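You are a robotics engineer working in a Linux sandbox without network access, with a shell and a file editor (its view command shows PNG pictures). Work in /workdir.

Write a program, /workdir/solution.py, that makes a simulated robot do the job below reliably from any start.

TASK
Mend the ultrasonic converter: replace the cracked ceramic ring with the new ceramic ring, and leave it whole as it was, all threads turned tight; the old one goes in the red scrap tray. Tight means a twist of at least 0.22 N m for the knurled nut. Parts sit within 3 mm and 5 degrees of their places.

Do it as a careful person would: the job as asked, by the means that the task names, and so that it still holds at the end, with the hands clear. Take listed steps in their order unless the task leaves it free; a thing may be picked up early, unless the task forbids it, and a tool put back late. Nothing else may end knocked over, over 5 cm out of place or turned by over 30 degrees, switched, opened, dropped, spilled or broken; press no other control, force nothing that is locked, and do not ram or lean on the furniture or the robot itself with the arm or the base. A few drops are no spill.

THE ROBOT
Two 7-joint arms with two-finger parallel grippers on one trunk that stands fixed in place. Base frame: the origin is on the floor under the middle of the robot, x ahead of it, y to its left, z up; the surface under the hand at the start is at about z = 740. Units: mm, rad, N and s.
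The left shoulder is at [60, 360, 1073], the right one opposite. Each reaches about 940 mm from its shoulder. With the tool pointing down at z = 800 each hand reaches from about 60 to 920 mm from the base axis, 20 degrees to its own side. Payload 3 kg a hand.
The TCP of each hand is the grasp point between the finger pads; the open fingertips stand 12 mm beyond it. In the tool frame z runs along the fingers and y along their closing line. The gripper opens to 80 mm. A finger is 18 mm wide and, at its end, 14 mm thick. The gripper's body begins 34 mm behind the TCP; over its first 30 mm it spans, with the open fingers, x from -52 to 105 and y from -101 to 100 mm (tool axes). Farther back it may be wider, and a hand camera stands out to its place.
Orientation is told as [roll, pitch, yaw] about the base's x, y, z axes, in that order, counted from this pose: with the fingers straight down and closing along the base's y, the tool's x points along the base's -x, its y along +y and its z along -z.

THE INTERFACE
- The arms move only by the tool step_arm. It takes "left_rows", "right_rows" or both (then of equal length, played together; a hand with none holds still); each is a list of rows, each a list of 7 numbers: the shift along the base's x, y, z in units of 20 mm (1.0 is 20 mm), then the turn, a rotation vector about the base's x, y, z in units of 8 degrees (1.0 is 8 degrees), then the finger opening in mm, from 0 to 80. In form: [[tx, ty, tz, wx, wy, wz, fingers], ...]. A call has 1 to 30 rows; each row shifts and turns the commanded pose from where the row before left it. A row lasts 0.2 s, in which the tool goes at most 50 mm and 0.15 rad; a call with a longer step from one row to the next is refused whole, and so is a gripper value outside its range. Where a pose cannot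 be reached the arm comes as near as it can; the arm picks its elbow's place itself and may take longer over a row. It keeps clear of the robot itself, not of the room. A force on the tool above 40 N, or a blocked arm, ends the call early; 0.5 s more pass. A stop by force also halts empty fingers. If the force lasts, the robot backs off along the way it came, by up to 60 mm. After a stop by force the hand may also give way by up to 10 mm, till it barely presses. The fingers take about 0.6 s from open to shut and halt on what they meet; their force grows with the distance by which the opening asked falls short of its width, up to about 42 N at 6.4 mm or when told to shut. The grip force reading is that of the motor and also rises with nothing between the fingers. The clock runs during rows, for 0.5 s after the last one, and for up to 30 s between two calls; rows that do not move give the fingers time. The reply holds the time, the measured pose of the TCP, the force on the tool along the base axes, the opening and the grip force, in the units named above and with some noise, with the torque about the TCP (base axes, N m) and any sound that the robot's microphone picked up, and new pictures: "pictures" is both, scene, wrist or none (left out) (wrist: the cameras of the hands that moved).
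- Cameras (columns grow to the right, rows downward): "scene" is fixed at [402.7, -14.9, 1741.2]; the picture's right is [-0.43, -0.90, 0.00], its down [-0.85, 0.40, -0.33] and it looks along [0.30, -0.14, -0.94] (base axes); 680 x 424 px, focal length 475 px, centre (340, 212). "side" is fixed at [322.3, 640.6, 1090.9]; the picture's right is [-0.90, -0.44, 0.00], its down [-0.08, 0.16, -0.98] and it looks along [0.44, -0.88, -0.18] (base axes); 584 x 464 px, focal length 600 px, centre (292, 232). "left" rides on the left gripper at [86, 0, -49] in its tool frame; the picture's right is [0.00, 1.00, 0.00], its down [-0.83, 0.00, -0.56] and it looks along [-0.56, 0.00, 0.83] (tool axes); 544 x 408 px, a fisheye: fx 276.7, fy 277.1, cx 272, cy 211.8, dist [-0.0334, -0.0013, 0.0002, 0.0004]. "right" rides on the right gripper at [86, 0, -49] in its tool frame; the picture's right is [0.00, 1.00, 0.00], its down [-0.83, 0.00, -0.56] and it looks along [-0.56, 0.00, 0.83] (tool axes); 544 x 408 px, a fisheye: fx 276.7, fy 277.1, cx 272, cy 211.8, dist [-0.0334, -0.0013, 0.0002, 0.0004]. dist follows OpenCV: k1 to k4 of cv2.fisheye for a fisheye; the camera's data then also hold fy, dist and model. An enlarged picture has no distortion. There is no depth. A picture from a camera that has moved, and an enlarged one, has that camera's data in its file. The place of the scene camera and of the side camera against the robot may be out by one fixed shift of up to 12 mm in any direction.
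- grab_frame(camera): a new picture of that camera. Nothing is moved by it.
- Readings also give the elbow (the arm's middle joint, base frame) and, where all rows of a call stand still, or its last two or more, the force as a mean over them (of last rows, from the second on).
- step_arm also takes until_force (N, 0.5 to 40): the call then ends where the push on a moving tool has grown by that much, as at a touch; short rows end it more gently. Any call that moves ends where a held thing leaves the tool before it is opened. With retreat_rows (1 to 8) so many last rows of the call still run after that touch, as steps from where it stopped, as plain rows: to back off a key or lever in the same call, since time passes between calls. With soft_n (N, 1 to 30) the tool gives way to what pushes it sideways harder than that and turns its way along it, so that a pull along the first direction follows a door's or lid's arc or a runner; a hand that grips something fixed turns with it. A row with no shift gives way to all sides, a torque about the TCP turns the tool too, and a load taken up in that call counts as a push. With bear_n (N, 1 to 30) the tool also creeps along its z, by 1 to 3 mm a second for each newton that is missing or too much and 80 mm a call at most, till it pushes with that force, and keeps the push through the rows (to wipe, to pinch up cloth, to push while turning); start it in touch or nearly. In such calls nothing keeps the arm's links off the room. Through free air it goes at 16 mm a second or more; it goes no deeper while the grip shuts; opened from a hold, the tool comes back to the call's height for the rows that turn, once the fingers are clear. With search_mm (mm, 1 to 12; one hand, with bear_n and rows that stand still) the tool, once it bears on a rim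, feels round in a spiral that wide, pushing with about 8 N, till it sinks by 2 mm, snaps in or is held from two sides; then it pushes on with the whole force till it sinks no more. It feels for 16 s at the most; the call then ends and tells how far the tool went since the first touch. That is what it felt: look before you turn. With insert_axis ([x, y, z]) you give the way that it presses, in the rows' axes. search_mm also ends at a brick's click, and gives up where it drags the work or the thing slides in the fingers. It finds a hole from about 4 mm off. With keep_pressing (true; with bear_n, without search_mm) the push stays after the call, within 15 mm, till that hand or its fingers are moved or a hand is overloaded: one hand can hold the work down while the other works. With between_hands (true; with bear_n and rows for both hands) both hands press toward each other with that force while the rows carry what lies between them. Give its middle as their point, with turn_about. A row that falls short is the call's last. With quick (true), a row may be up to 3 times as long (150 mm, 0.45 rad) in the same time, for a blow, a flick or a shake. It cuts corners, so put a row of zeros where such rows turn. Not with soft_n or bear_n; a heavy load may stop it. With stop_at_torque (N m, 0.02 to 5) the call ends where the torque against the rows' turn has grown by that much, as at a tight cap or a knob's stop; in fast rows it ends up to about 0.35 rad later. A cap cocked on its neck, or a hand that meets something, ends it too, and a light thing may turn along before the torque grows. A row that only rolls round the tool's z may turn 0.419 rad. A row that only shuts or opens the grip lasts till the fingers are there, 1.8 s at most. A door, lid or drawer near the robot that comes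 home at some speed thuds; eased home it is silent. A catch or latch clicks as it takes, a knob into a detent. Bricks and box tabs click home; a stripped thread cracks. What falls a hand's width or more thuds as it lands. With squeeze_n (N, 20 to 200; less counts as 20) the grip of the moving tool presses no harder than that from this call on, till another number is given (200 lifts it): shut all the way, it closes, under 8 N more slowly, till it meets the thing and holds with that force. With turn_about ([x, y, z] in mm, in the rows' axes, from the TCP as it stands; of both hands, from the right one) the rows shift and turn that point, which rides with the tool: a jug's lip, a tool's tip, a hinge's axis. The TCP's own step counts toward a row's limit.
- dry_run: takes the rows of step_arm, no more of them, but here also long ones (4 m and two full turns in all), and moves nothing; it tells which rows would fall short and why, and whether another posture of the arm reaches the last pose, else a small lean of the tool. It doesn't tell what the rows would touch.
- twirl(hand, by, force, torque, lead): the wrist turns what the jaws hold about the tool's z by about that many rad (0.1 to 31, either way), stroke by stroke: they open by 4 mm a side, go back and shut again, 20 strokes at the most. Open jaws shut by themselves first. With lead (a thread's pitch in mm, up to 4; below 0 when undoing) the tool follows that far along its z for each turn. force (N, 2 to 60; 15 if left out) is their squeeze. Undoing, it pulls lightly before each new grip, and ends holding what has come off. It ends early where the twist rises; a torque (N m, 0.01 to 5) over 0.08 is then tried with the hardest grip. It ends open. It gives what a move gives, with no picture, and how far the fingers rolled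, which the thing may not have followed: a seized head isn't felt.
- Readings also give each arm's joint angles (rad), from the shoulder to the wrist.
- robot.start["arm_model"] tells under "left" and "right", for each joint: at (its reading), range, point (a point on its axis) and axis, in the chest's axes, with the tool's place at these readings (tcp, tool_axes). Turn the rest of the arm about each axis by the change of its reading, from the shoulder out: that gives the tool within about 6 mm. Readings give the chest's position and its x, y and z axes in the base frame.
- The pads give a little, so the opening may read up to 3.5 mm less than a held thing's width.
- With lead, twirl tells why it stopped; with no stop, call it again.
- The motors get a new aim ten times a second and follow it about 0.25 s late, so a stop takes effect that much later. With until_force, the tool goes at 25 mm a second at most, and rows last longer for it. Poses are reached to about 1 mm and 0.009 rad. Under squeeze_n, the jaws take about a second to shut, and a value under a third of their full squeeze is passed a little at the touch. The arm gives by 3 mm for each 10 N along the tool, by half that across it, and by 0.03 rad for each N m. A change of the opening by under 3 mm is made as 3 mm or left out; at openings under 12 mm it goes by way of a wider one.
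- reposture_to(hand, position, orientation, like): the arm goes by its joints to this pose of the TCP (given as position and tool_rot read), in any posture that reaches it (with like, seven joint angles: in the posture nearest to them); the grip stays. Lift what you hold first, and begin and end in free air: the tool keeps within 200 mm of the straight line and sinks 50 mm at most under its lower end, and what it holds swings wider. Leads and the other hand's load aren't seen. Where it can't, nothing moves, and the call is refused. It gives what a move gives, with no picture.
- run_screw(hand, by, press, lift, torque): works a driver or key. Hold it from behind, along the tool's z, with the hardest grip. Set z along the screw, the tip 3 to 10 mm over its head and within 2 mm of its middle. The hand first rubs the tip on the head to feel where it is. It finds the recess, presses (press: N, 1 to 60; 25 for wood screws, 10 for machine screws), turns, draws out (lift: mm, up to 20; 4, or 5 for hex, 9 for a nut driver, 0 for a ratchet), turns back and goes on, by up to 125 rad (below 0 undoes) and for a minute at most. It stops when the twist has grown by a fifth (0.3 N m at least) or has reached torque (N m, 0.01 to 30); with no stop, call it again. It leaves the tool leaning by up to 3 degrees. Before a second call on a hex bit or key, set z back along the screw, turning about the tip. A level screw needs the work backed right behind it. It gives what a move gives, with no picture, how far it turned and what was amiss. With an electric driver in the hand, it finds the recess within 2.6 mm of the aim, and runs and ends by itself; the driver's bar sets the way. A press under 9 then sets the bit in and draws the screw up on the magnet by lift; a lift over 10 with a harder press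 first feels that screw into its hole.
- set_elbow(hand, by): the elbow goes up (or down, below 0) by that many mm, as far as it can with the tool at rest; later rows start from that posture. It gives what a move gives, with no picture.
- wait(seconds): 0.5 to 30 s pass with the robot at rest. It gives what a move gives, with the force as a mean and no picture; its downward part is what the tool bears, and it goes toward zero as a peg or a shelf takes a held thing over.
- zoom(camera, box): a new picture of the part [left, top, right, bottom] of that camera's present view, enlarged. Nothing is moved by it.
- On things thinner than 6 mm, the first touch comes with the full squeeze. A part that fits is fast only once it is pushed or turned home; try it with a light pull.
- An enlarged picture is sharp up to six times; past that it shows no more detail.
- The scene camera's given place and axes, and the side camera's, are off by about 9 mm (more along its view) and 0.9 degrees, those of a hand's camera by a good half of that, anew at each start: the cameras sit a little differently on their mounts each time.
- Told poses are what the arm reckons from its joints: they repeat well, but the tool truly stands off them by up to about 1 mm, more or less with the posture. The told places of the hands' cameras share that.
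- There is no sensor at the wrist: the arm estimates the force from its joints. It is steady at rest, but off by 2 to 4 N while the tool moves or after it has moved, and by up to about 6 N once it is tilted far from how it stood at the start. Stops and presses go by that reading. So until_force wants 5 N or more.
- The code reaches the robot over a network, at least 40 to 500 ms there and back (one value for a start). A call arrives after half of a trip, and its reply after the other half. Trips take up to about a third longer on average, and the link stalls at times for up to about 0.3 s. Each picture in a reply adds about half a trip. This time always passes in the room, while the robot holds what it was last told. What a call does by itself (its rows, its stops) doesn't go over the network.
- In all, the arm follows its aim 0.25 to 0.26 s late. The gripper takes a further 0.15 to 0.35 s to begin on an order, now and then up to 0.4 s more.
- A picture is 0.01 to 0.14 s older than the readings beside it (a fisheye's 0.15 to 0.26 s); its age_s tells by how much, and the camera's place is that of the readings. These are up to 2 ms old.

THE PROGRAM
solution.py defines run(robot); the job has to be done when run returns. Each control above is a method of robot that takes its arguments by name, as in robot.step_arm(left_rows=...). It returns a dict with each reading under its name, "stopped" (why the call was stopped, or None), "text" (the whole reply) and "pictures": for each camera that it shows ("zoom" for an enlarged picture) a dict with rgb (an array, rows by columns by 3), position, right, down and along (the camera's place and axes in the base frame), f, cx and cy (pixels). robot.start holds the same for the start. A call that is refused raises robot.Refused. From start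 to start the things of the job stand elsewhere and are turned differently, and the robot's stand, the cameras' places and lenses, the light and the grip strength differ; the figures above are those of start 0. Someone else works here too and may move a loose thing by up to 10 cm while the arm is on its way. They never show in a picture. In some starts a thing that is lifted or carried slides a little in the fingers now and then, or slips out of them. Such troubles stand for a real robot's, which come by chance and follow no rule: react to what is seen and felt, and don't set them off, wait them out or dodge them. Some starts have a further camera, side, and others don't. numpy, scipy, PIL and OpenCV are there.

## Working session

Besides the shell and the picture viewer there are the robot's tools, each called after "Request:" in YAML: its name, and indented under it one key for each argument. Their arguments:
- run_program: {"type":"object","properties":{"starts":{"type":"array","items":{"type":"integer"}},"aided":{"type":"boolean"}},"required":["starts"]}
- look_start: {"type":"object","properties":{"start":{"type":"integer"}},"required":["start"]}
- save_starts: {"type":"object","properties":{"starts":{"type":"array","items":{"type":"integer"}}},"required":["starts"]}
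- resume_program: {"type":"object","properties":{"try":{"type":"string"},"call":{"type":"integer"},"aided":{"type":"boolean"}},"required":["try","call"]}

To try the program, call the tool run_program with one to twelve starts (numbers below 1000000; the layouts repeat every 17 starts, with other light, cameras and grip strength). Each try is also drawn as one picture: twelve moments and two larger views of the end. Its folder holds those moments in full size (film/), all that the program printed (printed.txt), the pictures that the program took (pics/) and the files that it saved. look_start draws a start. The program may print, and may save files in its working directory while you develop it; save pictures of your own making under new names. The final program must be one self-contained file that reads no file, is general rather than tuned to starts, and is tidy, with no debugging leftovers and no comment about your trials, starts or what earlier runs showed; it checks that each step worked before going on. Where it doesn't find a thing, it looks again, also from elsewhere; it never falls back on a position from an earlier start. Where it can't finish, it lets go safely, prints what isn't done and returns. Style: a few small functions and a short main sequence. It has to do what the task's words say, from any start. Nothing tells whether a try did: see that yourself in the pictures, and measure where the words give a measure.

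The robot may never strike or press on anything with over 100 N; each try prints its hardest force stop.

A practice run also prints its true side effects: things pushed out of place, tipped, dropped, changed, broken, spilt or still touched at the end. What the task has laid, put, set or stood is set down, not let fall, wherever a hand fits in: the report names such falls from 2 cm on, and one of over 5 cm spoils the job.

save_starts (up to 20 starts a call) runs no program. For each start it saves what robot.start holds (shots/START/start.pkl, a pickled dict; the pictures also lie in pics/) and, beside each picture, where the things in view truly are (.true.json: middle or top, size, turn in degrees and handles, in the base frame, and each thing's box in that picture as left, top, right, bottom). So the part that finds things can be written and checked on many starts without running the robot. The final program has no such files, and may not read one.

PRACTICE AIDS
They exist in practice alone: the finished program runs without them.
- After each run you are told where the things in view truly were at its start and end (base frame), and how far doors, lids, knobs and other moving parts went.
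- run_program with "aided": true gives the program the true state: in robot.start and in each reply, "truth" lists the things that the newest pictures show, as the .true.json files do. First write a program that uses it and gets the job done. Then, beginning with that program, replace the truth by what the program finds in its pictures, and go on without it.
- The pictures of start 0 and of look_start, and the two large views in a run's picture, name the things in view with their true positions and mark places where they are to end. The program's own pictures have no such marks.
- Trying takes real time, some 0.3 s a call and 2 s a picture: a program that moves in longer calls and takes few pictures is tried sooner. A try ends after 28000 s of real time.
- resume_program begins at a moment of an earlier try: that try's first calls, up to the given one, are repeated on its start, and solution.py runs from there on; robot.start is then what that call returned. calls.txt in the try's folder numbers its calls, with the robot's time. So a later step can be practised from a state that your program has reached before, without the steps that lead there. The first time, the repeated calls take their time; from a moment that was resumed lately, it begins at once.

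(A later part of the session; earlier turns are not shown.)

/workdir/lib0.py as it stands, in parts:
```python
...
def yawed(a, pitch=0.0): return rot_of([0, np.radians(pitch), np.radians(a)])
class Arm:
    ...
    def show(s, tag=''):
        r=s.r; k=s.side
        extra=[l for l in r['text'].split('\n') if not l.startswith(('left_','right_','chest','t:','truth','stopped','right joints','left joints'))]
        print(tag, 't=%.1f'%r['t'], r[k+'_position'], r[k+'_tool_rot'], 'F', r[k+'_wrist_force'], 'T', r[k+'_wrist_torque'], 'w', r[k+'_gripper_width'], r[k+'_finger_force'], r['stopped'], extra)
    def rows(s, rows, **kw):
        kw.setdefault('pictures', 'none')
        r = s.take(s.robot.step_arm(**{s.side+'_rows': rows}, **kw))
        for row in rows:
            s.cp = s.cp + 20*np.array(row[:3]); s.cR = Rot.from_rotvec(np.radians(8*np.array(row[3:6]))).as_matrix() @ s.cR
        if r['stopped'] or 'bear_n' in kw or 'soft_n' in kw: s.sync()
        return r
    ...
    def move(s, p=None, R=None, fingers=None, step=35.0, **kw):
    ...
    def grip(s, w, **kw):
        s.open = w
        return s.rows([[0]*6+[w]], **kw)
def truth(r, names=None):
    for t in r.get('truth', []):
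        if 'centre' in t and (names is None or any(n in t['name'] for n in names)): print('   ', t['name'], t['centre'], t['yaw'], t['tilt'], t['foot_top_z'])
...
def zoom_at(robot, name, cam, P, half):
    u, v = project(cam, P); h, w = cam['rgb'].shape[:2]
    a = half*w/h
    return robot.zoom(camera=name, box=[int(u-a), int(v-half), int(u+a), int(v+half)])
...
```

Request:
resume_program:
  try: "007_start0"
  call: 78
  aided: true

```text
start 0: the program ran to its end; ended at 300 s after 16 calls; force stops 0; side effects: conv ring1 is still touched; picture: runs/011_start0/film.png
truly, at the start (base frame, mm): ceramic ring middle [671.0, 67.0, 744.0], turned -70.0 degrees; converter cover middle [770.0, -60.0, 859.0], turned -90.0 degrees; red scrap tray top [710.0, -250.0, 744.0], turned -90.0 degrees
truly, at the end (base frame, mm): ceramic ring middle [671.0, 67.0, 744.0], turned -70.0 degrees; copper electrode middle [767.0, -60.0, 845.0], turned 179.0 degrees; ceramic ring middle [770.0, -59.0, 852.0], turned -90.0 degrees; steel back block middle [640.0, -400.0, 749.0], turned -90.0 degrees; knurled nut middle [701.0, -400.0, 747.0], turned -99.0 degrees; converter cover middle [639.0, -120.0, 787.0], turned -90.0 degrees; cracked ceramic ring middle [770.0, -60.0, 832.0], turned -89.0 degrees; red scrap tray top [710.0, -250.0, 744.0], turned -90.0 degrees; scrap tray middle [710.0, -250.0, 755.0], turned -90.0 degrees; leaflet middle [1066.0, -151.0, 873.0], turned -87.0 degrees
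grip t=288.4 [769.6, -59.7, 852.4] [0.001, 0.0, 0.0] F [0.7, 0.9, 0.7] T [-0.29, 0.01, -0.15] w 36.9 42.2 None []
up [769.5 -60.1 862.5] [-0.4  0.8 -1.3] [('copper ', [767.0, -60.0, 855.0], -180.0, 0), ('ceramic', [770.0, -59.0, 852.0], -90.0, 0), ('cracked', [769.0, -60.0, 832.0], -90.0, 0)]
twist 16 [769.2 -60.  862.6] [ 0.6 -0.4 -1.3] [('copper ', [766.0, -60.0, 855.0], -180.0, 0), ('ceramic', [769.0, -59.0, 852.0], -90.0, 0), ('cracked', [770.0, -60.0, 832.0], -89.0, 0)]
twist 22 [769.4 -60.2 863. ] [ 0.6 -0.7 -0.2] [('copper ', [767.0, -60.0, 855.0], -179.0, 0), ('ceramic', [769.0, -59.0, 852.0], -89.0, 0), ('cracked', [770.0, -60.0, 832.0], -89.0, 0)]
x [769.3 -59.8 863. ] [ 0.1 -1.8  0.7] [('copper ', [767.0, -60.0, 845.0], 179.0, 0), ('ceramic', [769.0, -59.0, 852.0], -90.0, 0), ('cracked', [770.0, -60.0, 832.0], -89.0, 0)]
y [769.6 -60.1 862.6] [ 1.  -0.3 -0.2] [('copper ', [767.0, -60.0, 845.0], 179.0, 0), ('ceramic', [769.0, -59.0, 852.0], -90.0, 0), ('cracked', [770.0, -60.0, 832.0], -89.0, 0)]
z [769.4 -60.2 862.5] [-1.4 -0.1  0.4] [('copper ', [767.0, -60.0, 845.0], 179.0, 0), ('ceramic', [769.0, -59.0, 852.0], -90.0, 0), ('cracked', [770.0, -60.0, 832.0], -89.0, 0)]
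tilt [769.9 -59.7 863.1] [-0.2 -1.   0. ] [('copper ', [767.0, -60.0, 845.0], 179.0, 0), ('ceramic', [770.0, -59.0, 852.0], -90.0, 0), ('cracked', [770.0, -60.0, 832.0], -89.0, 0)]
```

```bash
cd /workdir; cat >> lib0.py <<'EOF'
REC=[]
def rec(robot, A, tag, P, half, full=None):
    full = full or robot.grab_frame(camera=A.side)
    cam = full['pictures'][A.side]
    z = zoom_at(robot, A.side, cam, P, half) if P is not None else full
    REC.append(dict(tag=tag, side=A.side, p=A.p.copy(), R=A.R.copy(), full=cam, zoom=z['pictures'].get('zoom'), truth=z.get('truth'), width=A.width))
    pickle.dump(REC, open('rec.pkl','wb'))
    return z
def tget(r, name):
    return [t for t in r['truth'] if t['name']==name]
EOF
cat > exp.py <<'EOF'
def run(robot):
    R = Arm(robot,'right'); L = Arm(robot,'left')
    C = np.array(tget(robot.start,'converter cover')[0]['centre'][:2])
    if L.p[1] < 260: L.move([500,330,L.p[2]])
    for yaw, z in [(0,990),(-60,930),(60,930),(0,930)]:
        R.move([*C,z], yawed(yaw), fingers=45); R.rows([[0]*6+[45]]*2); R.show('view'); r=rec(robot,R,'cover',[*C,880],95 if z<950 else 60)
    R.move([*C, 904], step=10); R.show('at')
    R.grip(0); R.show('grip')
    for k in range(3):
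        R.move([*C, 909+5*k], step=2); R.show('lift')
    R.move([*C, 985], step=15); R.show('lift3')
    r=rec(robot,R,'cover held',R.p-[0,0,40],110)
    R.move([*(C+[-20,-45]), 985]); r=rec(robot,R,'stack',[*C,850],45)
    truth(r)
EOF
cat lib0.py exp.py > solution.py
```

```text
(no output)
```

Request:
run_program:
  starts: [1,2,3,4,5,6,7,9,11,13,17,34]
  aided: true

```text
start 1: the program ran to its end; ended at 36 s after 28 calls; force stops 0; side effects: conv cover is still touched; picture: runs/012_start1/film.png
truly, at the start (base frame, mm): ceramic ring middle [776.0, 141.0, 744.0], turned 171.0 degrees; converter cover middle [770.0, -60.0, 859.0], turned -90.0 degrees; red scrap tray top [710.0, -250.0, 744.0], turned -90.0 degrees; scrap tray middle [710.0, -250.0, 755.0], turned -90.0 degrees
truly, at the end (base frame, mm): ceramic ring middle [776.0, 141.0, 744.0], turned 171.0 degrees; copper electrode middle [767.0, -60.0, 845.0], turned 180.0 degrees; ceramic ring middle [770.0, -60.0, 842.0], turned -90.0 degrees; steel back block middle [770.0, -60.0, 855.0], turned -90.0 degrees; knurled nut middle [770.0, -60.0, 871.0], turned -90.0 degrees; converter cover middle [750.0, -106.0, 940.0], turned -90.0 degrees; cracked ceramic ring middle [770.0, -60.0, 832.0], turned -90.0 degrees; red scrap tray top [710.0, -250.0, 744.0], turned -90.0 degrees; scrap tray middle [710.0, -250.0, 755.0], turned -90.0 degrees; leaflet middle [1091.0, -28.0, 873.0], turned -93.0 degrees
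view t=5.6 [769.9, -60.5, 989.7] [0.0, 0.0, 0.002] F [-1.5, -2.5, -1.0] T [0.21, -0.42, -0.06] w 45.0 0.1 None []
view t=10.5 [769.9, -60.7, 929.6] [-0.002, 0.002, -1.044] F [-0.3, -0.1, 0.7] T [-0.03, -0.09, 0.11] w 45.0 0.0 None []
view t=17.0 [770.1, -60.6, 929.4] [-0.002, 0.002, 1.046] F [-0.5, -1.2, 0.2] T [0.06, -0.06, -0.16] w 45.0 0.1 None []
view t=21.9 [769.6, -60.8, 929.4] [0.001, 0.002, -0.002] F [0.0, -1.3, -0.2] T [0.11, 0.04, -0.06] w 45.0 0.1 None []
at t=24.4 [769.8, -60.5, 903.6] [0.001, 0.002, -0.002] F [-0.6, -1.4, 2.6] T [0.02, -0.08, 0.36] w 45.0 0.1 None []
grip t=26.4 [769.8, -59.9, 903.5] [0.003, 0.002, -0.002] F [-0.2, 1.2, 1.2] T [0.05, -0.06, 0.35] w 19.1 48.2 None []
lift t=27.8 [769.8, -59.9, 903.5] [0.001, 0.004, -0.002] F [0.3, 2.1, -6.1] T [0.09, -0.17, 0.35] w 19.1 48.1 None []
lift t=29.3 [769.7, -59.9, 903.6] [0.0, 0.007, -0.001] F [4.5, 4.2, -13.9] T [0.06, -0.16, 0.34] w 19.1 47.7 None []
lift t=30.7 [769.7, -60.4, 918.6] [0.002, 0.002, -0.002] F [-2.8, -2.4, -1.4] T [0.36, -0.28, -0.01] w 19.1 48.9 None ['heard: pop']
lift3 t=32.5 [770.0, -61.0, 984.7] [0.002, 0.002, -0.002] F [-1.4, -0.6, -1.3] T [-0.07, -0.15, -0.11] w 19.1 47.6 None []
    ceramic ring [776.0, 141.0, 744.0] 171.0 0 [740.0, 748.0]
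    copper electrode [767.0, -60.0, 845.0] 180.0 0 [836.0, 854.0]
    ceramic ring [770.0, -60.0, 842.0] -90.0 0 [838.0, 846.0]
    steel back block [770.0, -60.0, 855.0] -90.0 0 [846.0, 864.0]
    knurled nut [770.0, -60.0, 871.0] -90.0 0 [864.0, 878.0]
    converter cover [750.0, -106.0, 940.0] -90.0 0 [893.0, 987.0]
    cracked ceramic ring [770.0, -60.0, 832.0] -90.0 0 [828.0, 836.0]
    scrap tray [710.0, -250.0, 755.0] -90.0 0 [740.0, 770.0]
    leaflet [1091.0, -28.0, 873.0] -93.0 0 [740.0, 1005.0]

start 2: the program ran to its end; ended at 37 s after 28 calls; force stops 0; side effects: conv cover is still touched; picture: runs/012_start2/film.png
truly, at the start (base frame, mm): ceramic ring middle [739.0, 90.0, 744.0], turned 44.0 degrees; converter cover middle [770.0, -60.0, 859.0], turned -90.0 degrees; red scrap tray top [710.0, -250.0, 744.0], turned -90.0 degrees
truly, at the end (base frame, mm): ceramic ring middle [739.0, 90.0, 744.0], turned 44.0 degrees; copper electrode middle [767.0, -60.0, 845.0], turned 180.0 degrees; ceramic ring middle [770.0, -60.0, 842.0], turned -90.0 degrees; steel back block middle [770.0, -60.0, 855.0], turned -90.0 degrees; knurled nut middle [770.0, -60.0, 871.0], turned -90.0 degrees; converter cover middle [749.0, -106.0, 940.0], turned -90.0 degrees; cracked ceramic ring middle [770.0, -60.0, 832.0], turned -90.0 degrees; red scrap tray top [710.0, -250.0, 744.0], turned -90.0 degrees; leaflet middle [982.0, -120.0, 873.0], turned -102.0 degrees; scrap tray middle [710.0, -250.0, 755.0], turned -90.0 degrees
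view t=6.0 [769.6, -59.4, 989.5] [0.0, 0.002, 0.002] F [-1.1, 0.7, -0.7] T [-0.01, -0.15, 0.09] w 44.8 0.0 None []
view t=11.1 [770.1, -59.4, 929.6] [-0.002, 0.004, -1.044] F [-0.7, 1.2, -0.5] T [-0.13, -0.01, 0.1] w 44.8 0.0 None []
view t=17.7 [770.0, -59.2, 929.2] [-0.002, 0.0, 1.049] F [0.6, 1.8, -1.0] T [-0.23, 0.14, 0.07] w 44.8 0.0 None []
view t=22.8 [770.2, -59.2, 929.0] [0.0, 0.0, 0.003] F [0.2, 0.8, -1.0] T [-0.15, 0.05, 0.05] w 44.8 0.1 None []
at t=25.3 [769.5, -59.4, 902.8] [0.0, 0.0, 0.003] F [1.6, 1.2, 0.3] T [-0.07, 0.11, 0.12] w 44.8 0.1 None []
grip t=27.2 [769.5, -59.3, 903.1] [0.0, 0.0, 0.001] F [1.6, 1.7, 0.3] T [-0.05, 0.13, 0.14] w 19.4 42.2 None []
lift t=28.7 [769.5, -59.3, 903.1] [0.0, 0.0, 0.001] F [2.5, 2.2, -10.9] T [-0.02, 0.06, 0.14] w 19.4 42.2 None []
lift t=30.2 [770.2, -59.5, 913.6] [0.0, 0.0, 0.003] F [-0.3, 1.9, -2.4] T [-0.18, -0.01, 0.0] w 19.0 41.7 None ['heard: pop']
lift t=31.7 [770.3, -59.7, 918.5] [0.0, 0.0, 0.001] F [-2.2, 1.3, -1.8] T [-0.16, -0.19, -0.15] w 19.0 41.5 None []
lift3 t=33.5 [770.1, -59.7, 984.1] [0.0, 0.0, 0.003] F [-1.1, 0.2, -2.4] T [0.02, -0.08, -0.03] w 19.4 41.8 None []
    ceramic ring [739.0, 90.0, 744.0] 44.0 0 [740.0, 748.0]
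    copper electrode [767.0, -60.0, 845.0] 180.0 0 [836.0, 854.0]
    ceramic ring [770.0, -60.0, 842.0] -90.0 0 [838.0, 846.0]
    steel back block [770.0, -60.0, 855.0] -90.0 0 [846.0, 864.0]
    knurled nut [770.0, -60.0, 871.0] -90.0 0 [864.0, 878.0]
    converter cover [749.0, -106.0, 940.0] -90.0 0 [893.0, 988.0]
    cracked ceramic ring [770.0, -60.0, 832.0] -90.0 0 [828.0, 836.0]
    leaflet [982.0, -120.0, 873.0] -102.0 0 [740.0, 1005.0]
    scrap tray [710.0, -250.0, 755.0] -90.0 0 [740.0, 770.0]

start 3: the program ran to its end; ended at 29 s after 28 calls; force stops 0; side effects: conv cover is still touched; picture: runs/012_start3/film.png
truly, at the start (base frame, mm): ceramic ring middle [669.0, 180.0, 744.0], turned -176.0 degrees; converter cover middle [770.0, -10.0, 859.0], turned -90.0 degrees; red scrap tray top [710.0, -200.0, 744.0], turned -90.0 degrees; scrap tray middle [710.0, -200.0, 755.0], turned -90.0 degrees
truly, at the end (base frame, mm): ceramic ring middle [669.0, 180.0, 744.0], turned -176.0 degrees; copper electrode middle [767.0, -10.0, 845.0], turned 180.0 degrees; ceramic ring middle [770.0, -10.0, 842.0], turned -90.0 degrees; steel back block middle [770.0, -10.0, 855.0], turned -90.0 degrees; knurled nut middle [770.0, -10.0, 871.0], turned -90.0 degrees; converter cover middle [750.0, -55.0, 941.0], turned -90.0 degrees; cracked ceramic ring middle [770.0, -10.0, 832.0], turned -90.0 degrees; red scrap tray top [710.0, -200.0, 744.0], turned -90.0 degrees; scrap tray middle [710.0, -200.0, 755.0], turned -90.0 degrees; leaflet middle [1070.0, -126.0, 873.0], turned -89.0 degrees
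view t=5.0 [770.3, -10.2, 990.9] [0.0, 0.0, -0.002] F [-0.3, -1.4, -0.6] T [0.1, -0.13, -0.1] w 44.9 0.1 None []
view t=8.6 [770.4, -10.5, 930.4] [0.004, 0.0, -1.047] F [0.1, -1.1, 1.8] T [0.16, 0.08, -0.02] w 44.9 0.1 None []
view t=13.8 [770.3, -10.1, 930.6] [0.004, 0.0, 1.046] F [0.2, -1.0, 1.0] T [0.19, -0.01, 0.09] w 44.9 0.1 None []
view t=17.4 [770.4, -9.8, 930.2] [-0.002, 0.0, 0.0] F [0.3, -1.2, -0.1] T [0.05, 0.0, -0.04] w 44.9 0.1 None []
at t=18.7 [770.6, -10.2, 903.9] [-0.004, 0.0, 0.0] F [-0.3, -2.0, 0.9] T [0.09, -0.01, -0.05] w 44.9 0.1 None []
grip t=20.6 [770.4, -10.4, 903.6] [-0.004, 0.0, 0.0] F [-0.1, -4.3, 1.3] T [0.13, 0.19, 0.04] w 19.1 44.8 None []
lift t=21.8 [770.4, -10.4, 903.6] [-0.004, 0.0, 0.0] F [0.9, -2.2, -10.1] T [0.2, 0.11, 0.06] w 19.1 45.1 None []
lift t=23.7 [770.8, -9.9, 914.2] [-0.004, 0.0, 0.0] F [-0.3, -1.7, 0.6] T [0.11, -0.27, 0.04] w 19.1 45.0 None ['heard: pop']
lift t=24.9 [770.4, -9.8, 919.3] [-0.004, 0.0, 0.0] F [-0.1, 0.3, 0.1] T [0.04, -0.13, -0.08] w 19.1 45.8 None []
lift3 t=27.2 [770.5, -10.5, 985.8] [-0.004, 0.0, 0.0] F [0.2, -1.7, -1.7] T [0.23, -0.13, -0.03] w 19.1 44.8 None []
    ceramic ring [669.0, 180.0, 744.0] -176.0 0 [740.0, 748.0]
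    copper electrode [767.0, -10.0, 845.0] 180.0 0 [836.0, 854.0]
    ceramic ring [770.0, -10.0, 842.0] -90.0 0 [838.0, 846.0]
    steel back block [770.0, -10.0, 855.0] -90.0 0 [846.0, 864.0]
    knurled nut [770.0, -10.0, 871.0] -90.0 0 [864.0, 878.0]
    converter cover [750.0, -55.0, 941.0] -90.0 1 [893.0, 988.0]
    cracked ceramic ring [770.0, -10.0, 832.0] -90.0 0 [828.0, 836.0]
    scrap tray [710.0, -200.0, 755.0] -90.0 0 [740.0, 770.0]
    leaflet [1070.0, -126.0, 873.0] -89.0 0 [740.0, 1005.0]

start 4: the program ran to its end; ended at 30 s after 28 calls; force stops 0; side effects: conv cover is still touched; picture: runs/012_start4/film.png
truly, at the start (base frame, mm): ceramic ring middle [819.0, -30.0, 744.0], turned -139.0 degrees; converter cover middle [770.0, -160.0, 859.0], turned -90.0 degrees; red scrap tray top [710.0, -350.0, 744.0], turned -90.0 degrees
truly, at the end (base frame, mm): ceramic ring middle [819.0, -30.0, 744.0], turned -139.0 degrees; copper electrode middle [767.0, -160.0, 845.0], turned 180.0 degrees; ceramic ring middle [770.0, -160.0, 842.0], turned -90.0 degrees; steel back block middle [770.0, -160.0, 855.0], turned -90.0 degrees; knurled nut middle [770.0, -160.0, 871.0], turned -90.0 degrees; converter cover middle [749.0, -205.0, 941.0], turned -90.0 degrees; cracked ceramic ring middle [770.0, -160.0, 832.0], turned -90.0 degrees; red scrap tray top [710.0, -350.0, 744.0], turned -90.0 degrees; scrap tray middle [710.0, -350.0, 755.0], turned -90.0 degrees; leaflet middle [1012.0, -194.0, 873.0], turned -96.0 degrees
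view t=6.2 [769.1, -159.6, 989.4] [0.0, 0.0, 0.0] F [0.3, -0.9, -1.2] T [0.14, -0.21, 0.13] w 45.0 0.1 None []
view t=10.1 [769.2, -160.0, 929.0] [0.0, 0.003, -1.045] F [-0.1, -1.7, -0.3] T [0.2, -0.13, 0.09] w 45.0 0.0 None []
view t=15.6 [769.6, -159.6, 928.8] [-0.002, 0.0, 1.043] F [-0.3, -2.3, 0.0] T [0.31, -0.16, 0.11] w 45.0 0.0 None []
view t=19.6 [769.8, -159.4, 929.4] [0.002, -0.002, 0.002] F [-0.6, -1.1, -0.8] T [0.15, -0.14, -0.01] w 45.0 0.1 None []
at t=21.3 [769.9, -159.6, 902.9] [0.002, -0.002, 0.002] F [0.0, -1.8, 1.0] T [0.16, -0.26, 0.08] w 45.0 0.1 None []
grip t=22.7 [770.0, -159.9, 903.0] [0.002, -0.002, 0.002] F [-0.2, -2.7, 0.9] T [0.17, -0.27, 0.06] w 19.0 43.6 None []
lift t=24.0 [770.0, -159.9, 903.0] [0.002, -0.002, 0.002] F [1.5, -1.2, -10.6] T [0.22, -0.36, 0.06] w 19.0 43.2 None []
lift t=25.2 [769.7, -159.6, 914.7] [0.002, -0.003, 0.002] F [-0.3, -2.1, -0.4] T [0.34, -0.33, 0.06] w 19.0 42.9 None ['heard: pop']
lift t=26.5 [769.3, -159.8, 918.5] [0.002, -0.002, 0.002] F [-1.4, -2.1, -1.2] T [0.28, -0.3, 0.06] w 19.0 42.5 None []
lift3 t=28.1 [769.5, -159.9, 984.5] [0.002, -0.002, 0.002] F [1.1, -1.6, -2.3] T [0.16, -0.01, 0.07] w 19.0 43.0 None []
    ceramic ring [819.0, -30.0, 744.0] -139.0 0 [740.0, 748.0]
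    copper electrode [767.0, -160.0, 845.0] 180.0 0 [836.0, 854.0]
    ceramic ring [770.0, -160.0, 842.0] -90.0 0 [838.0, 846.0]
    steel back block [770.0, -160.0, 855.0] -90.0 0 [846.0, 864.0]
    knurled nut [770.0, -160.0, 871.0] -90.0 0 [864.0, 878.0]
    converter cover [749.0, -205.0, 941.0] -90.0 0 [894.0, 988.0]
    cracked ceramic ring [770.0, -160.0, 832.0] -90.0 0 [828.0, 836.0]
    scrap tray [710.0, -350.0, 755.0] -90.0 0 [740.0, 770.0]
    leaflet [1012.0, -194.0, 873.0] -96.0 0 [740.0, 1005.0]

start 5: the program ran to its end; ended at 32 s after 28 calls; force stops 0; side effects: conv cover is still touched; picture: runs/012_start5/film.png
truly, at the start (base frame, mm): ceramic ring middle [741.0, 93.0, 744.0], turned -89.0 degrees; converter cover middle [770.0, -60.0, 859.0], turned -90.0 degrees; red scrap tray top [710.0, -250.0, 744.0], turned -90.0 degrees
truly, at the end (base frame, mm): ceramic ring middle [741.0, 93.0, 744.0], turned -89.0 degrees; copper electrode middle [767.0, -60.0, 845.0], turned 180.0 degrees; ceramic ring middle [770.0, -60.0, 842.0], turned -90.0 degrees; steel back block middle [770.0, -60.0, 855.0], turned -90.0 degrees; knurled nut middle [770.0, -60.0, 871.0], turned -90.0 degrees; converter cover middle [750.0, -105.0, 940.0], turned -90.0 degrees; cracked ceramic ring middle [770.0, -60.0, 832.0], turned -90.0 degrees; red scrap tray top [710.0, -250.0, 744.0], turned -90.0 degrees; leaflet middle [952.0, -142.0, 873.0], turned -84.0 degrees; scrap tray middle [710.0, -250.0, 755.0], turned -90.0 degrees
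view t=7.6 [770.2, -59.3, 990.0] [0.0, 0.0, 0.0] F [-0.2, -1.1, 0.8] T [-0.03, 0.01, 0.06] w 44.9 0.0 None []
view t=11.6 [770.4, -59.0, 930.3] [-0.002, 0.002, -1.049] F [0.8, 0.2, 0.7] T [-0.02, 0.12, 0.12] w 44.9 0.1 None []
view t=17.1 [770.3, -59.6, 929.6] [0.002, 0.002, 1.047] F [0.9, 0.2, 0.7] T [-0.06, 0.16, 0.07] w 44.9 0.1 None []
view t=21.3 [770.1, -59.3, 929.7] [0.004, 0.0, 0.002] F [2.3, 0.6, -0.5] T [-0.04, 0.35, 0.12] w 44.9 0.1 None []
at t=23.0 [769.8, -59.1, 903.7] [0.004, 0.0, 0.002] F [0.9, 0.1, 3.7] T [-0.21, 0.19, 0.21] w 44.9 0.1 None []
grip t=24.7 [770.1, -60.2, 903.7] [0.002, 0.0, 0.002] F [-0.4, -2.4, 2.4] T [-0.19, 0.13, 0.14] w 19.1 39.9 None []
lift t=26.0 [770.0, -60.2, 903.7] [0.002, 0.0, 0.002] F [4.2, -0.8, -6.8] T [-0.14, 0.07, 0.13] w 19.1 40.3 None []
lift t=27.2 [770.2, -59.0, 914.7] [0.005, -0.002, 0.002] F [1.9, 0.6, 0.5] T [-0.19, 0.21, 0.07] w 19.1 39.4 None ['heard: pop']
lift t=28.5 [770.1, -59.1, 919.0] [0.005, -0.002, 0.002] F [0.1, 0.6, -1.4] T [-0.21, 0.16, -0.15] w 19.1 39.9 None []
lift3 t=30.1 [770.0, -59.3, 985.1] [0.005, 0.0, 0.002] F [0.4, -0.7, -1.5] T [-0.09, 0.04, -0.01] w 19.1 39.8 None []
    ceramic ring [741.0, 93.0, 744.0] -89.0 0 [740.0, 748.0]
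    copper electrode [767.0, -60.0, 845.0] 180.0 0 [836.0, 854.0]
    ceramic ring [770.0, -60.0, 842.0] -90.0 0 [838.0, 846.0]
    steel back block [770.0, -60.0, 855.0] -90.0 0 [846.0, 864.0]
    knurled nut [770.0, -60.0, 871.0] -90.0 0 [864.0, 878.0]
    converter cover [750.0, -105.0, 940.0] -90.0 0 [893.0, 987.0]
    cracked ceramic ring [770.0, -60.0, 832.0] -90.0 0 [828.0, 836.0]
    leaflet [952.0, -142.0, 873.0] -84.0 0 [740.0, 1005.0]
    scrap tray [710.0, -250.0, 755.0] -90.0 0 [740.0, 770.0]

start 6: the program ran to its end; ended at 32 s after 28 calls; force stops 0; side effects: conv cover is still touched; picture: runs/012_start6/film.png
truly, at the start (base frame, mm): ceramic ring middle [696.0, 144.0, 744.0], turned -123.0 degrees; converter cover middle [770.0, -60.0, 859.0], turned -90.0 degrees; red scrap tray top [640.0, -3.0, 744.0], turned 30.0 degrees
truly, at the end (base frame, mm): ceramic ring middle [696.0, 144.0, 744.0], turned -123.0 degrees; copper electrode middle [767.0, -60.0, 845.0], turned 180.0 degrees; ceramic ring middle [770.0, -60.0, 842.0], turned -90.0 degrees; steel back block middle [770.0, -60.0, 855.0], turned -90.0 degrees; knurled nut middle [770.0, -60.0, 871.0], turned -90.0 degrees; converter cover middle [750.0, -105.0, 941.0], turned -90.0 degrees; cracked ceramic ring middle [770.0, -60.0, 832.0], turned -90.0 degrees; red scrap tray top [640.0, -3.0, 744.0], turned 30.0 degrees; scrap tray middle [640.0, -3.0, 755.0], turned 30.0 degrees; leaflet middle [1053.0, -88.0, 873.0], turned -87.0 degrees
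view t=6.8 [769.9, -59.8, 990.5] [-0.002, 0.0, 0.0] F [0.0, 1.2, 0.3] T [-0.03, -0.01, 0.07] w 45.0 0.1 None []
view t=11.0 [770.1, -60.0, 930.3] [0.0, 0.002, -1.046] F [-1.9, 1.0, 1.1] T [-0.01, -0.23, 0.05] w 45.0 0.1 None []
view t=16.7 [769.6, -59.8, 929.9] [0.002, 0.003, 1.047] F [-1.0, 0.4, 0.2] T [0.1, -0.29, 0.01] w 45.0 0.1 None []
view t=20.8 [769.4, -59.6, 930.5] [0.004, 0.002, 0.005] F [-0.9, -0.2, 0.4] T [0.05, -0.16, 0.07] w 45.0 0.1 None []
at t=22.7 [769.8, -59.5, 904.0] [0.004, 0.002, 0.005] F [1.2, 0.6, 2.4] T [0.1, 0.02, 0.18] w 45.0 0.1 None []
grip t=24.5 [769.8, -60.0, 904.0] [0.004, 0.002, 0.002] F [0.9, 0.3, 1.7] T [-0.16, 0.0, 0.09] w 19.2 39.1 None []
lift t=25.8 [769.8, -60.0, 904.0] [0.004, 0.002, 0.002] F [2.4, 2.0, -9.7] T [-0.12, -0.09, 0.09] w 19.2 38.8 None []
lift t=27.0 [769.7, -59.6, 913.8] [0.004, 0.002, 0.003] F [-1.6, 0.6, 0.5] T [-0.1, -0.26, 0.01] w 19.2 38.6 None ['heard: pop']
lift t=28.3 [769.9, -59.2, 919.7] [0.004, 0.002, 0.003] F [-1.0, 0.5, -1.5] T [-0.01, -0.14, -0.12] w 19.2 39.7 None []
lift3 t=30.0 [769.9, -59.8, 985.1] [0.004, 0.002, 0.003] F [0.4, -0.1, -1.3] T [0.07, -0.1, 0.09] w 19.2 38.9 None []
    ceramic ring [696.0, 144.0, 744.0] -123.0 0 [740.0, 748.0]
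    copper electrode [767.0, -60.0, 845.0] 180.0 0 [836.0, 854.0]
    ceramic ring [770.0, -60.0, 842.0] -90.0 0 [838.0, 846.0]
    steel back block [770.0, -60.0, 855.0] -90.0 0 [846.0, 864.0]
    knurled nut [770.0, -60.0, 871.0] -90.0 0 [864.0, 878.0]
    converter cover [750.0, -105.0, 941.0] -90.0 0 [894.0, 988.0]
    cracked ceramic ring [770.0, -60.0, 832.0] -90.0 0 [828.0, 836.0]
    scrap tray [640.0, -3.0, 755.0] 30.0 0 [740.0, 770.0]
    leaflet [1053.0, -88.0, 873.0] -87.0 0 [740.0, 1005.0]

start 7: the program ran to its end; ended at 29 s after 28 calls; force stops 0; side effects: conv cover is still touched; picture: runs/012_start7/film.png
truly, at the start (base frame, mm): ceramic ring middle [777.0, 212.0, 744.0], turned 102.0 degrees; converter cover middle [770.0, -10.0, 859.0], turned -90.0 degrees; red scrap tray top [710.0, -200.0, 744.0], turned -90.0 degrees; scrap tray middle [710.0, -200.0, 755.0], turned -90.0 degrees
truly, at the end (base frame, mm): ceramic ring middle [777.0, 212.0, 744.0], turned 102.0 degrees; copper electrode middle [767.0, -10.0, 845.0], turned 180.0 degrees; ceramic ring middle [770.0, -10.0, 842.0], turned -90.0 degrees; steel back block middle [770.0, -10.0, 855.0], turned -90.0 degrees; knurled nut middle [770.0, -10.0, 871.0], turned -90.0 degrees; converter cover middle [750.0, -54.0, 940.0], turned -90.0 degrees; cracked ceramic ring middle [770.0, -10.0, 832.0], turned -90.0 degrees; red scrap tray top [710.0, -200.0, 744.0], turned -90.0 degrees; leaflet middle [964.0, -7.0, 873.0], turned -97.0 degrees; scrap tray middle [710.0, -200.0, 755.0], turned -90.0 degrees
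view t=5.4 [770.4, -9.7, 990.4] [0.0, 0.0, -0.002] F [0.0, 0.3, 0.8] T [-0.16, -0.11, 0.07] w 44.9 0.0 None []
view t=9.4 [770.5, -10.1, 930.1] [-0.005, 0.001, -1.045] F [0.2, -0.7, 0.9] T [0.09, -0.09, 0.02] w 44.9 0.0 None []
view t=14.9 [770.5, -10.2, 930.2] [0.002, 0.003, 1.044] F [-1.2, 0.2, 0.7] T [-0.05, -0.23, -0.05] w 44.9 0.0 None []
view t=18.9 [770.5, -10.1, 930.1] [0.004, 0.002, 0.002] F [-0.5, -0.5, 0.6] T [0.0, -0.17, -0.04] w 44.9 0.0 None []
at t=20.6 [770.3, -9.9, 904.6] [0.004, 0.002, 0.002] F [1.1, -0.5, 1.1] T [-0.03, 0.01, -0.04] w 44.9 0.1 None []
grip t=21.9 [770.3, -11.0, 903.7] [0.002, 0.002, 0.002] F [-0.2, -2.7, 1.4] T [-0.05, 0.0, -0.07] w 19.2 40.9 None []
lift t=23.1 [770.3, -11.0, 903.7] [0.002, 0.004, 0.002] F [-1.0, -2.8, -5.5] T [0.01, -0.12, -0.08] w 19.2 40.9 None []
lift t=24.3 [770.4, -9.9, 913.4] [0.004, 0.002, 0.002] F [0.1, -0.7, -1.5] T [0.05, -0.01, -0.05] w 19.2 41.2 None ['heard: pop']
lift t=25.6 [771.0, -9.8, 919.0] [0.004, 0.002, 0.002] F [0.8, -0.4, -1.1] T [-0.01, 0.12, -0.12] w 19.2 41.0 None []
lift3 t=27.2 [770.5, -9.9, 984.9] [0.004, 0.002, 0.002] F [0.4, -1.4, -0.5] T [0.01, 0.07, -0.03] w 19.2 41.0 None []
    ceramic ring [777.0, 212.0, 744.0] 102.0 0 [740.0, 748.0]
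    copper electrode [767.0, -10.0, 845.0] 180.0 0 [836.0, 854.0]
    ceramic ring [770.0, -10.0, 842.0] -90.0 0 [838.0, 846.0]
    steel back block [770.0, -10.0, 855.0] -90.0 0 [846.0, 864.0]
    knurled nut [770.0, -10.0, 871.0] -90.0 0 [864.0, 878.0]
    converter cover [750.0, -54.0, 941.0] -90.0 1 [893.0, 988.0]
    cracked ceramic ring [770.0, -10.0, 832.0] -90.0 0 [828.0, 836.0]
    leaflet [964.0, -7.0, 873.0] -97.0 0 [740.0, 1005.0]
    scrap tray [710.0, -200.0, 755.0] -90.0 0 [740.0, 770.0]

start 9: the program ran to its end; ended at 30 s after 28 calls; force stops 0; side effects: conv cover is still touched; picture: runs/012_start9/film.png
truly, at the start (base frame, mm): ceramic ring middle [651.0, 210.0, 744.0], turned -149.0 degrees; converter cover middle [770.0, -10.0, 859.0], turned -90.0 degrees; red scrap tray top [710.0, -200.0, 744.0], turned -90.0 degrees; scrap tray middle [710.0, -200.0, 755.0], turned -90.0 degrees
truly, at the end (base frame, mm): ceramic ring middle [651.0, 210.0, 744.0], turned -149.0 degrees; copper electrode middle [767.0, -10.0, 845.0], turned 180.0 degrees; ceramic ring middle [770.0, -10.0, 842.0], turned -90.0 degrees; steel back block middle [770.0, -10.0, 855.0], turned -90.0 degrees; knurled nut middle [770.0, -10.0, 871.0], turned -90.0 degrees; converter cover middle [750.0, -55.0, 941.0], turned -90.0 degrees; cracked ceramic ring middle [770.0, -10.0, 832.0], turned -90.0 degrees; red scrap tray top [710.0, -200.0, 744.0], turned -90.0 degrees; scrap tray middle [710.0, -200.0, 755.0], turned -90.0 degrees; leaflet middle [981.0, 51.0, 873.0], turned -102.0 degrees
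view t=5.7 [769.3, -9.6, 990.5] [0.0, 0.0, 0.0] F [-0.8, 0.0, -1.1] T [0.11, -0.04, -0.18] w 45.1 0.1 None []
view t=9.7 [769.6, -9.1, 929.8] [-0.002, 0.0, -1.044] F [0.4, -0.4, 0.9] T [0.22, 0.09, -0.01] w 45.1 0.2 None []
view t=15.4 [769.6, -8.8, 929.6] [-0.002, 0.004, 1.049] F [0.8, -0.7, -0.2] T [0.02, 0.27, -0.02] w 45.1 0.1 None []
view t=19.4 [769.6, -8.9, 930.0] [0.0, 0.0, 0.003] F [-0.5, -0.7, -1.1] T [0.24, -0.06, -0.11] w 45.1 0.2 None []
at t=21.1 [769.1, -9.2, 903.9] [0.0, 0.002, 0.003] F [0.3, -1.0, 0.7] T [0.21, 0.08, -0.08] w 45.1 0.1 None []
grip t=22.3 [769.2, -9.8, 903.9] [-0.002, 0.002, 0.002] F [-0.4, -2.3, 0.7] T [0.26, -0.02, -0.01] w 19.3 37.1 None []
lift t=23.5 [769.2, -9.7, 903.9] [-0.002, 0.002, 0.002] F [-0.3, -3.6, -7.6] T [0.33, -0.14, 0.0] w 19.3 37.0 None []
lift t=24.8 [770.1, -9.3, 914.7] [0.0, 0.0, 0.003] F [-1.6, -0.7, -1.6] T [0.28, -0.07, -0.04] w 19.3 37.1 None ['heard: pop']
lift t=26.1 [769.8, -9.5, 919.2] [0.0, 0.002, 0.002] F [0.8, -2.1, -2.0] T [0.28, 0.06, -0.15] w 19.3 37.0 None []
lift3 t=27.7 [769.7, -9.3, 985.1] [0.0, 0.002, 0.003] F [0.7, -1.2, -3.1] T [0.35, 0.24, -0.16] w 19.3 37.4 None []
    ceramic ring [651.0, 210.0, 744.0] -149.0 0 [740.0, 748.0]
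    copper electrode [767.0, -10.0, 845.0] 180.0 0 [836.0, 854.0]
    ceramic ring [770.0, -10.0, 842.0] -90.0 0 [838.0, 846.0]
    steel back block [770.0, -10.0, 855.0] -90.0 0 [846.0, 864.0]
    knurled nut [770.0, -10.0, 871.0] -90.0 0 [864.0, 878.0]
    converter cover [750.0, -55.0, 941.0] -90.0 0 [893.0, 988.0]
    cracked ceramic ring [770.0, -10.0, 832.0] -90.0 0 [828.0, 836.0]
    scrap tray [710.0, -200.0, 755.0] -90.0 0 [740.0, 770.0]
    leaflet [981.0, 51.0, 873.0] -102.0 0 [740.0, 1005.0]

start 11: the program ran to its end; ended at 30 s after 28 calls; force stops 0; side effects: conv cover is still touched; picture: runs/012_start11/film.png
truly, at the start (base frame, mm): ceramic ring middle [772.0, 114.0, 744.0], turned -171.0 degrees; converter cover middle [770.0, -60.0, 859.0], turned -90.0 degrees; red scrap tray top [710.0, -250.0, 744.0], turned -90.0 degrees; scrap tray middle [710.0, -250.0, 755.0], turned -90.0 degrees
truly, at the end (base frame, mm): ceramic ring middle [772.0, 114.0, 744.0], turned -171.0 degrees; copper electrode middle [767.0, -60.0, 845.0], turned 180.0 degrees; ceramic ring middle [770.0, -60.0, 842.0], turned -90.0 degrees; steel back block middle [770.0, -60.0, 855.0], turned -90.0 degrees; knurled nut middle [770.0, -60.0, 871.0], turned -90.0 degrees; converter cover middle [749.0, -104.0, 941.0], turned -90.0 degrees; cracked ceramic ring middle [770.0, -60.0, 832.0], turned -90.0 degrees; red scrap tray top [710.0, -250.0, 744.0], turned -90.0 degrees; leaflet middle [963.0, -134.0, 873.0], turned -91.0 degrees; scrap tray middle [710.0, -250.0, 755.0], turned -90.0 degrees
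view t=7.1 [770.2, -59.8, 991.2] [-0.002, 0.0, 0.0] F [-0.6, 0.8, 2.3] T [0.03, -0.13, 0.15] w 45.1 0.1 None []
view t=10.9 [770.5, -59.8, 930.6] [-0.002, 0.002, -1.047] F [0.4, 1.0, 3.0] T [-0.03, -0.03, 0.09] w 45.1 0.0 None []
view t=16.2 [770.3, -60.1, 930.7] [0.004, 0.0, 1.047] F [0.2, 2.6, 3.0] T [-0.2, 0.0, 0.08] w 45.1 0.0 None []
view t=20.0 [770.1, -60.0, 930.1] [0.005, -0.002, 0.003] F [-0.2, 1.6, 3.1] T [-0.19, -0.12, 0.04] w 45.1 0.0 None []
at t=21.5 [770.4, -60.2, 904.2] [0.005, -0.002, 0.003] F [-0.9, 1.8, 3.9] T [-0.09, -0.25, 0.08] w 45.1 0.0 None []
grip t=22.7 [770.3, -60.8, 904.1] [0.004, -0.002, 0.003] F [-1.1, -1.0, 3.7] T [-0.1, -0.14, 0.08] w 19.2 40.1 None []
lift t=23.9 [770.3, -60.9, 904.1] [0.004, -0.002, 0.003] F [2.0, -0.3, -4.4] T [-0.04, -0.27, 0.08] w 19.2 40.1 None []
lift t=25.1 [770.3, -60.9, 904.1] [0.002, 0.002, 0.003] F [5.7, 1.2, -12.3] T [-0.04, -0.26, 0.12] w 19.2 39.8 None []
lift t=26.2 [770.4, -59.9, 919.5] [0.005, -0.002, 0.003] F [-1.8, 0.5, 0.6] T [0.1, -0.31, 0.15] w 19.2 39.9 None ['heard: pop']
lift3 t=27.9 [770.7, -60.1, 985.4] [0.005, -0.002, 0.003] F [-2.9, 0.3, 0.3] T [0.09, -0.44, 0.09] w 19.2 39.7 None []
    ceramic ring [772.0, 114.0, 744.0] -171.0 0 [740.0, 748.0]
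    copper electrode [767.0, -60.0, 845.0] 180.0 0 [836.0, 854.0]
    ceramic ring [770.0, -60.0, 842.0] -90.0 0 [838.0, 846.0]
    steel back block [770.0, -60.0, 855.0] -90.0 0 [846.0, 864.0]
    knurled nut [770.0, -60.0, 871.0] -90.0 0 [864.0, 878.0]
    converter cover [749.0, -104.0, 941.0] -90.0 0 [893.0, 988.0]
    cracked ceramic ring [770.0, -60.0, 832.0] -90.0 0 [828.0, 836.0]
    leaflet [963.0, -134.0, 873.0] -91.0 0 [740.0, 1005.0]
    scrap tray [710.0, -250.0, 755.0] -90.0 0 [740.0, 770.0]

start 13: the program ran to its end; ended at 41 s after 28 calls; force stops 0; side effects: conv cover is still touched; picture: runs/012_start13/film.png
truly, at the start (base frame, mm): ceramic ring middle [672.0, 85.0, 744.0], turned 81.0 degrees; converter cover middle [770.0, -60.0, 859.0], turned -90.0 degrees; red scrap tray top [710.0, -250.0, 744.0], turned -90.0 degrees; scrap tray middle [710.0, -250.0, 755.0], turned -90.0 degrees
truly, at the end (base frame, mm): ceramic ring middle [672.0, 85.0, 744.0], turned 81.0 degrees; copper electrode middle [767.0, -60.0, 845.0], turned 180.0 degrees; ceramic ring middle [770.0, -60.0, 842.0], turned -90.0 degrees; steel back block middle [770.0, -60.0, 855.0], turned -90.0 degrees; knurled nut middle [770.0, -60.0, 871.0], turned -90.0 degrees; converter cover middle [751.0, -104.0, 940.0], turned -90.0 degrees; cracked ceramic ring middle [770.0, -60.0, 832.0], turned -90.0 degrees; red scrap tray top [710.0, -250.0, 744.0], turned -90.0 degrees; scrap tray middle [710.0, -250.0, 755.0], turned -90.0 degrees; leaflet middle [1055.0, -152.0, 873.0], turned -102.0 degrees
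view t=6.0 [770.1, -60.0, 989.9] [0.0, 0.0, 0.002] F [-0.7, 0.4, -0.2] T [0.05, -0.21, -0.17] w 45.1 0.0 None []
view t=11.6 [770.7, -59.8, 929.9] [-0.002, 0.002, -1.049] F [-0.6, 0.4, -1.1] T [0.11, -0.12, -0.15] w 45.1 0.1 None []
view t=18.7 [770.4, -59.5, 929.8] [0.004, 0.003, 1.045] F [-0.6, 0.7, -1.7] T [0.04, -0.08, -0.11] w 45.1 0.1 None []
view t=24.2 [770.1, -59.6, 929.4] [0.003, 0.002, 0.0] F [-0.7, 1.6, -1.6] T [-0.06, -0.14, -0.17] w 45.1 0.0 None []
at t=27.1 [770.3, -59.9, 903.7] [0.003, 0.002, 0.0] F [-0.2, 1.6, -0.3] T [-0.03, 0.0, -0.15] w 45.1 0.0 None []
grip t=29.2 [770.2, -60.2, 903.8] [0.003, 0.002, 0.0] F [-0.5, 0.5, -0.6] T [-0.02, -0.02, -0.09] w 19.2 41.4 None []
lift t=30.8 [770.2, -60.2, 903.8] [0.003, 0.002, 0.0] F [0.7, 2.0, -12.0] T [-0.01, -0.12, -0.09] w 19.2 41.3 None []
lift t=32.3 [770.3, -59.8, 913.3] [-0.002, -0.002, 0.0] F [0.2, 0.0, -1.5] T [0.11, 0.03, -0.07] w 19.2 40.6 None ['heard: pop']
lift t=33.9 [770.3, -59.8, 918.6] [-0.002, -0.002, 0.0] F [0.1, 0.7, -1.8] T [0.09, -0.03, 0.02] w 19.2 41.2 None []
lift3 t=35.8 [770.2, -60.4, 985.3] [-0.002, -0.002, 0.0] F [-1.5, 1.3, -1.6] T [-0.05, -0.17, -0.19] w 19.2 41.1 None []
    ceramic ring [672.0, 85.0, 744.0] 81.0 0 [740.0, 748.0]
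    copper electrode [767.0, -60.0, 845.0] 180.0 0 [836.0, 854.0]
    ceramic ring [770.0, -60.0, 842.0] -90.0 0 [838.0, 846.0]
    steel back block [770.0, -60.0, 855.0] -90.0 0 [846.0, 864.0]
    knurled nut [770.0, -60.0, 871.0] -90.0 0 [864.0, 878.0]
    converter cover [751.0, -104.0, 940.0] -90.0 0 [893.0, 987.0]
    cracked ceramic ring [770.0, -60.0, 832.0] -90.0 0 [828.0, 836.0]
    scrap tray [710.0, -250.0, 755.0] -90.0 0 [740.0, 770.0]
    leaflet [1055.0, -152.0, 873.0] -102.0 0 [740.0, 1005.0]

start 17: the program ran to its end; ended at 38 s after 28 calls; force stops 0; side effects: conv cover is still touched; picture: runs/012_start17/film.png
truly, at the start (base frame, mm): ceramic ring middle [671.0, 66.0, 744.0], turned -70.0 degrees; converter cover middle [770.0, -60.0, 859.0], turned -90.0 degrees; red scrap tray top [710.0, -250.0, 744.0], turned -90.0 degrees; scrap tray middle [710.0, -250.0, 755.0], turned -90.0 degrees
truly, at the end (base frame, mm): ceramic ring middle [671.0, 66.0, 744.0], turned -70.0 degrees; copper electrode middle [767.0, -60.0, 845.0], turned 180.0 degrees; ceramic ring middle [770.0, -60.0, 842.0], turned -90.0 degrees; steel back block middle [770.0, -60.0, 855.0], turned -90.0 degrees; knurled nut middle [770.0, -60.0, 871.0], turned -90.0 degrees; converter cover middle [750.0, -104.0, 941.0], turned -90.0 degrees; cracked ceramic ring middle [770.0, -60.0, 832.0], turned -90.0 degrees; red scrap tray top [710.0, -250.0, 744.0], turned -90.0 degrees; scrap tray middle [710.0, -250.0, 755.0], turned -90.0 degrees; leaflet middle [1066.0, -152.0, 873.0], turned -87.0 degrees
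view t=6.4 [770.4, -58.9, 989.5] [0.0, 0.002, -0.002] F [-0.8, 0.2, 1.4] T [-0.08, -0.02, 0.02] w 44.9 0.1 None []
view t=11.3 [770.4, -58.6, 929.7] [-0.002, 0.002, -1.044] F [0.4, -0.3, 0.2] T [-0.04, -0.03, 0.02] w 44.9 0.0 None []
view t=17.9 [770.6, -58.9, 929.6] [0.0, 0.002, 1.042] F [-0.1, -0.8, 2.2] T [-0.01, -0.04, 0.1] w 44.9 0.0 None []
view t=22.8 [770.9, -59.1, 929.4] [0.002, 0.0, -0.002] F [-0.2, -0.1, 0.1] T [-0.04, -0.09, 0.04] w 44.9 0.2 None []
at t=25.3 [770.6, -59.2, 903.9] [0.002, 0.0, -0.002] F [-1.0, -0.8, 2.8] T [0.0, -0.23, 0.06] w 44.9 0.1 None []
grip t=27.5 [770.8, -60.2, 903.3] [0.0, 0.0, -0.002] F [-1.4, -3.4, 2.8] T [-0.02, -0.08, 0.03] w 19.1 42.9 None []
lift t=28.9 [770.8, -60.2, 903.3] [0.0, 0.0, -0.002] F [0.0, -3.2, -4.5] T [0.03, -0.23, 0.03] w 19.1 42.8 None []
lift t=30.4 [770.8, -60.3, 903.3] [0.0, 0.003, -0.001] F [3.6, -1.8, -12.3] T [0.07, -0.27, 0.03] w 19.1 43.3 None []
lift t=31.9 [770.6, -58.9, 918.9] [0.002, 0.0, -0.002] F [1.7, -0.3, -0.7] T [-0.16, 0.16, 0.06] w 19.1 42.8 None ['heard: pop']
lift3 t=33.7 [770.5, -58.9, 984.2] [0.002, 0.002, -0.002] F [1.7, 1.2, -0.3] T [-0.23, 0.22, 0.07] w 19.1 43.0 None []
    ceramic ring [671.0, 66.0, 744.0] -70.0 0 [740.0, 748.0]
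    copper electrode [767.0, -60.0, 845.0] 180.0 0 [836.0, 854.0]
    ceramic ring [770.0, -60.0, 842.0] -90.0 0 [838.0, 846.0]
    steel back block [770.0, -60.0, 855.0] -90.0 0 [846.0, 864.0]
    knurled nut [770.0, -60.0, 871.0] -90.0 0 [864.0, 878.0]
    converter cover [750.0, -104.0, 941.0] -90.0 0 [893.0, 988.0]
    cracked ceramic ring [770.0, -60.0, 832.0] -90.0 0 [828.0, 836.0]
    scrap tray [710.0, -250.0, 755.0] -90.0 0 [740.0, 770.0]
    leaflet [1066.0, -152.0, 873.0] -87.0 0 [740.0, 1005.0]

start 34: the program ran to its end; ended at 30 s after 28 calls; force stops 0; side effects: conv cover is still touched; picture: runs/012_start34/film.png
truly, at the start (base frame, mm): ceramic ring middle [671.0, 67.0, 744.0], turned -70.0 degrees; converter cover middle [770.0, -60.0, 859.0], turned -90.0 degrees; red scrap tray top [710.0, -250.0, 744.0], turned -90.0 degrees
truly, at the end (base frame, mm): ceramic ring middle [671.0, 67.0, 744.0], turned -70.0 degrees; copper electrode middle [767.0, -60.0, 845.0], turned 180.0 degrees; ceramic ring middle [770.0, -60.0, 842.0], turned -90.0 degrees; steel back block middle [770.0, -60.0, 855.0], turned -90.0 degrees; knurled nut middle [770.0, -60.0, 871.0], turned -90.0 degrees; converter cover middle [749.0, -106.0, 940.0], turned -90.0 degrees; cracked ceramic ring middle [770.0, -60.0, 832.0], turned -90.0 degrees; red scrap tray top [710.0, -250.0, 744.0], turned -90.0 degrees; scrap tray middle [710.0, -250.0, 755.0], turned -90.0 degrees; leaflet middle [1066.0, -151.0, 873.0], turned -87.0 degrees
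view t=5.9 [769.8, -60.1, 989.0] [0.002, 0.0, 0.002] F [2.3, 1.6, 0.0] T [-0.23, 0.27, 0.01] w 45.1 0.0 None []
view t=9.8 [769.3, -59.9, 929.3] [0.0, 0.004, -1.046] F [2.6, -0.8, -1.2] T [0.05, 0.14, -0.03] w 45.1 0.0 None []
view t=15.3 [769.6, -59.5, 929.0] [0.003, 0.0, 1.047] F [0.8, -0.5, 1.0] T [-0.08, 0.0, 0.09] w 45.1 0.1 None []
view t=19.2 [769.7, -60.3, 929.0] [0.002, -0.002, 0.002] F [1.4, 0.2, 1.8] T [-0.02, 0.05, 0.1] w 45.1 0.0 None []
at t=20.9 [769.7, -59.8, 902.3] [0.002, -0.002, 0.002] F [-0.1, 0.2, 2.8] T [0.01, -0.1, 0.08] w 45.1 0.1 None []
grip t=22.3 [769.7, -59.0, 902.8] [0.003, -0.002, 0.002] F [0.2, 2.9, 2.8] T [-0.04, -0.12, -0.01] w 19.2 34.9 None []
lift t=23.5 [769.7, -59.0, 902.8] [0.003, -0.002, 0.002] F [4.2, 5.5, -5.0] T [-0.02, -0.23, -0.03] w 19.2 35.1 None []
lift t=24.8 [769.6, -59.1, 902.8] [0.003, 0.0, 0.002] F [7.5, 7.0, -12.7] T [0.03, -0.25, -0.03] w 19.2 35.2 None []
lift t=26.0 [769.1, -60.2, 918.3] [0.002, -0.002, 0.002] F [2.0, 0.3, 1.0] T [0.0, 0.09, 0.01] w 19.2 35.0 None ['heard: pop']
lift3 t=27.6 [769.6, -59.9, 984.1] [0.002, -0.002, 0.002] F [4.5, 1.8, -0.2] T [-0.27, 0.41, 0.04] w 19.2 34.7 None []
    ceramic ring [671.0, 67.0, 744.0] -70.0 0 [740.0, 748.0]
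    copper electrode [767.0, -60.0, 845.0] 180.0 0 [836.0, 854.0]
    ceramic ring [770.0, -60.0, 842.0] -90.0 0 [838.0, 846.0]
    steel back block [770.0, -60.0, 855.0] -90.0 0 [846.0, 864.0]
    knurled nut [770.0, -60.0, 871.0] -90.0 0 [864.0, 878.0]
    converter cover [749.0, -106.0, 940.0] -90.0 0 [893.0, 988.0]
    cracked ceramic ring [770.0, -60.0, 832.0] -90.0 0 [828.0, 836.0]
    scrap tray [710.0, -250.0, 755.0] -90.0 0 [740.0, 770.0]
    leaflet [1066.0, -151.0, 873.0] -87.0 0 [740.0, 1005.0]
```

```bash
cd /workdir; ls runs
```

```text
001_start0
003_start0
004_start0
005_start0
006_start0
007_start0
008_start0
009_start0
010_start0
011_start0
012_start1
012_start11
012_start13
012_start17
012_start2
012_start3
012_start34
012_start4
012_start5
012_start6
012_start7
012_start9
```

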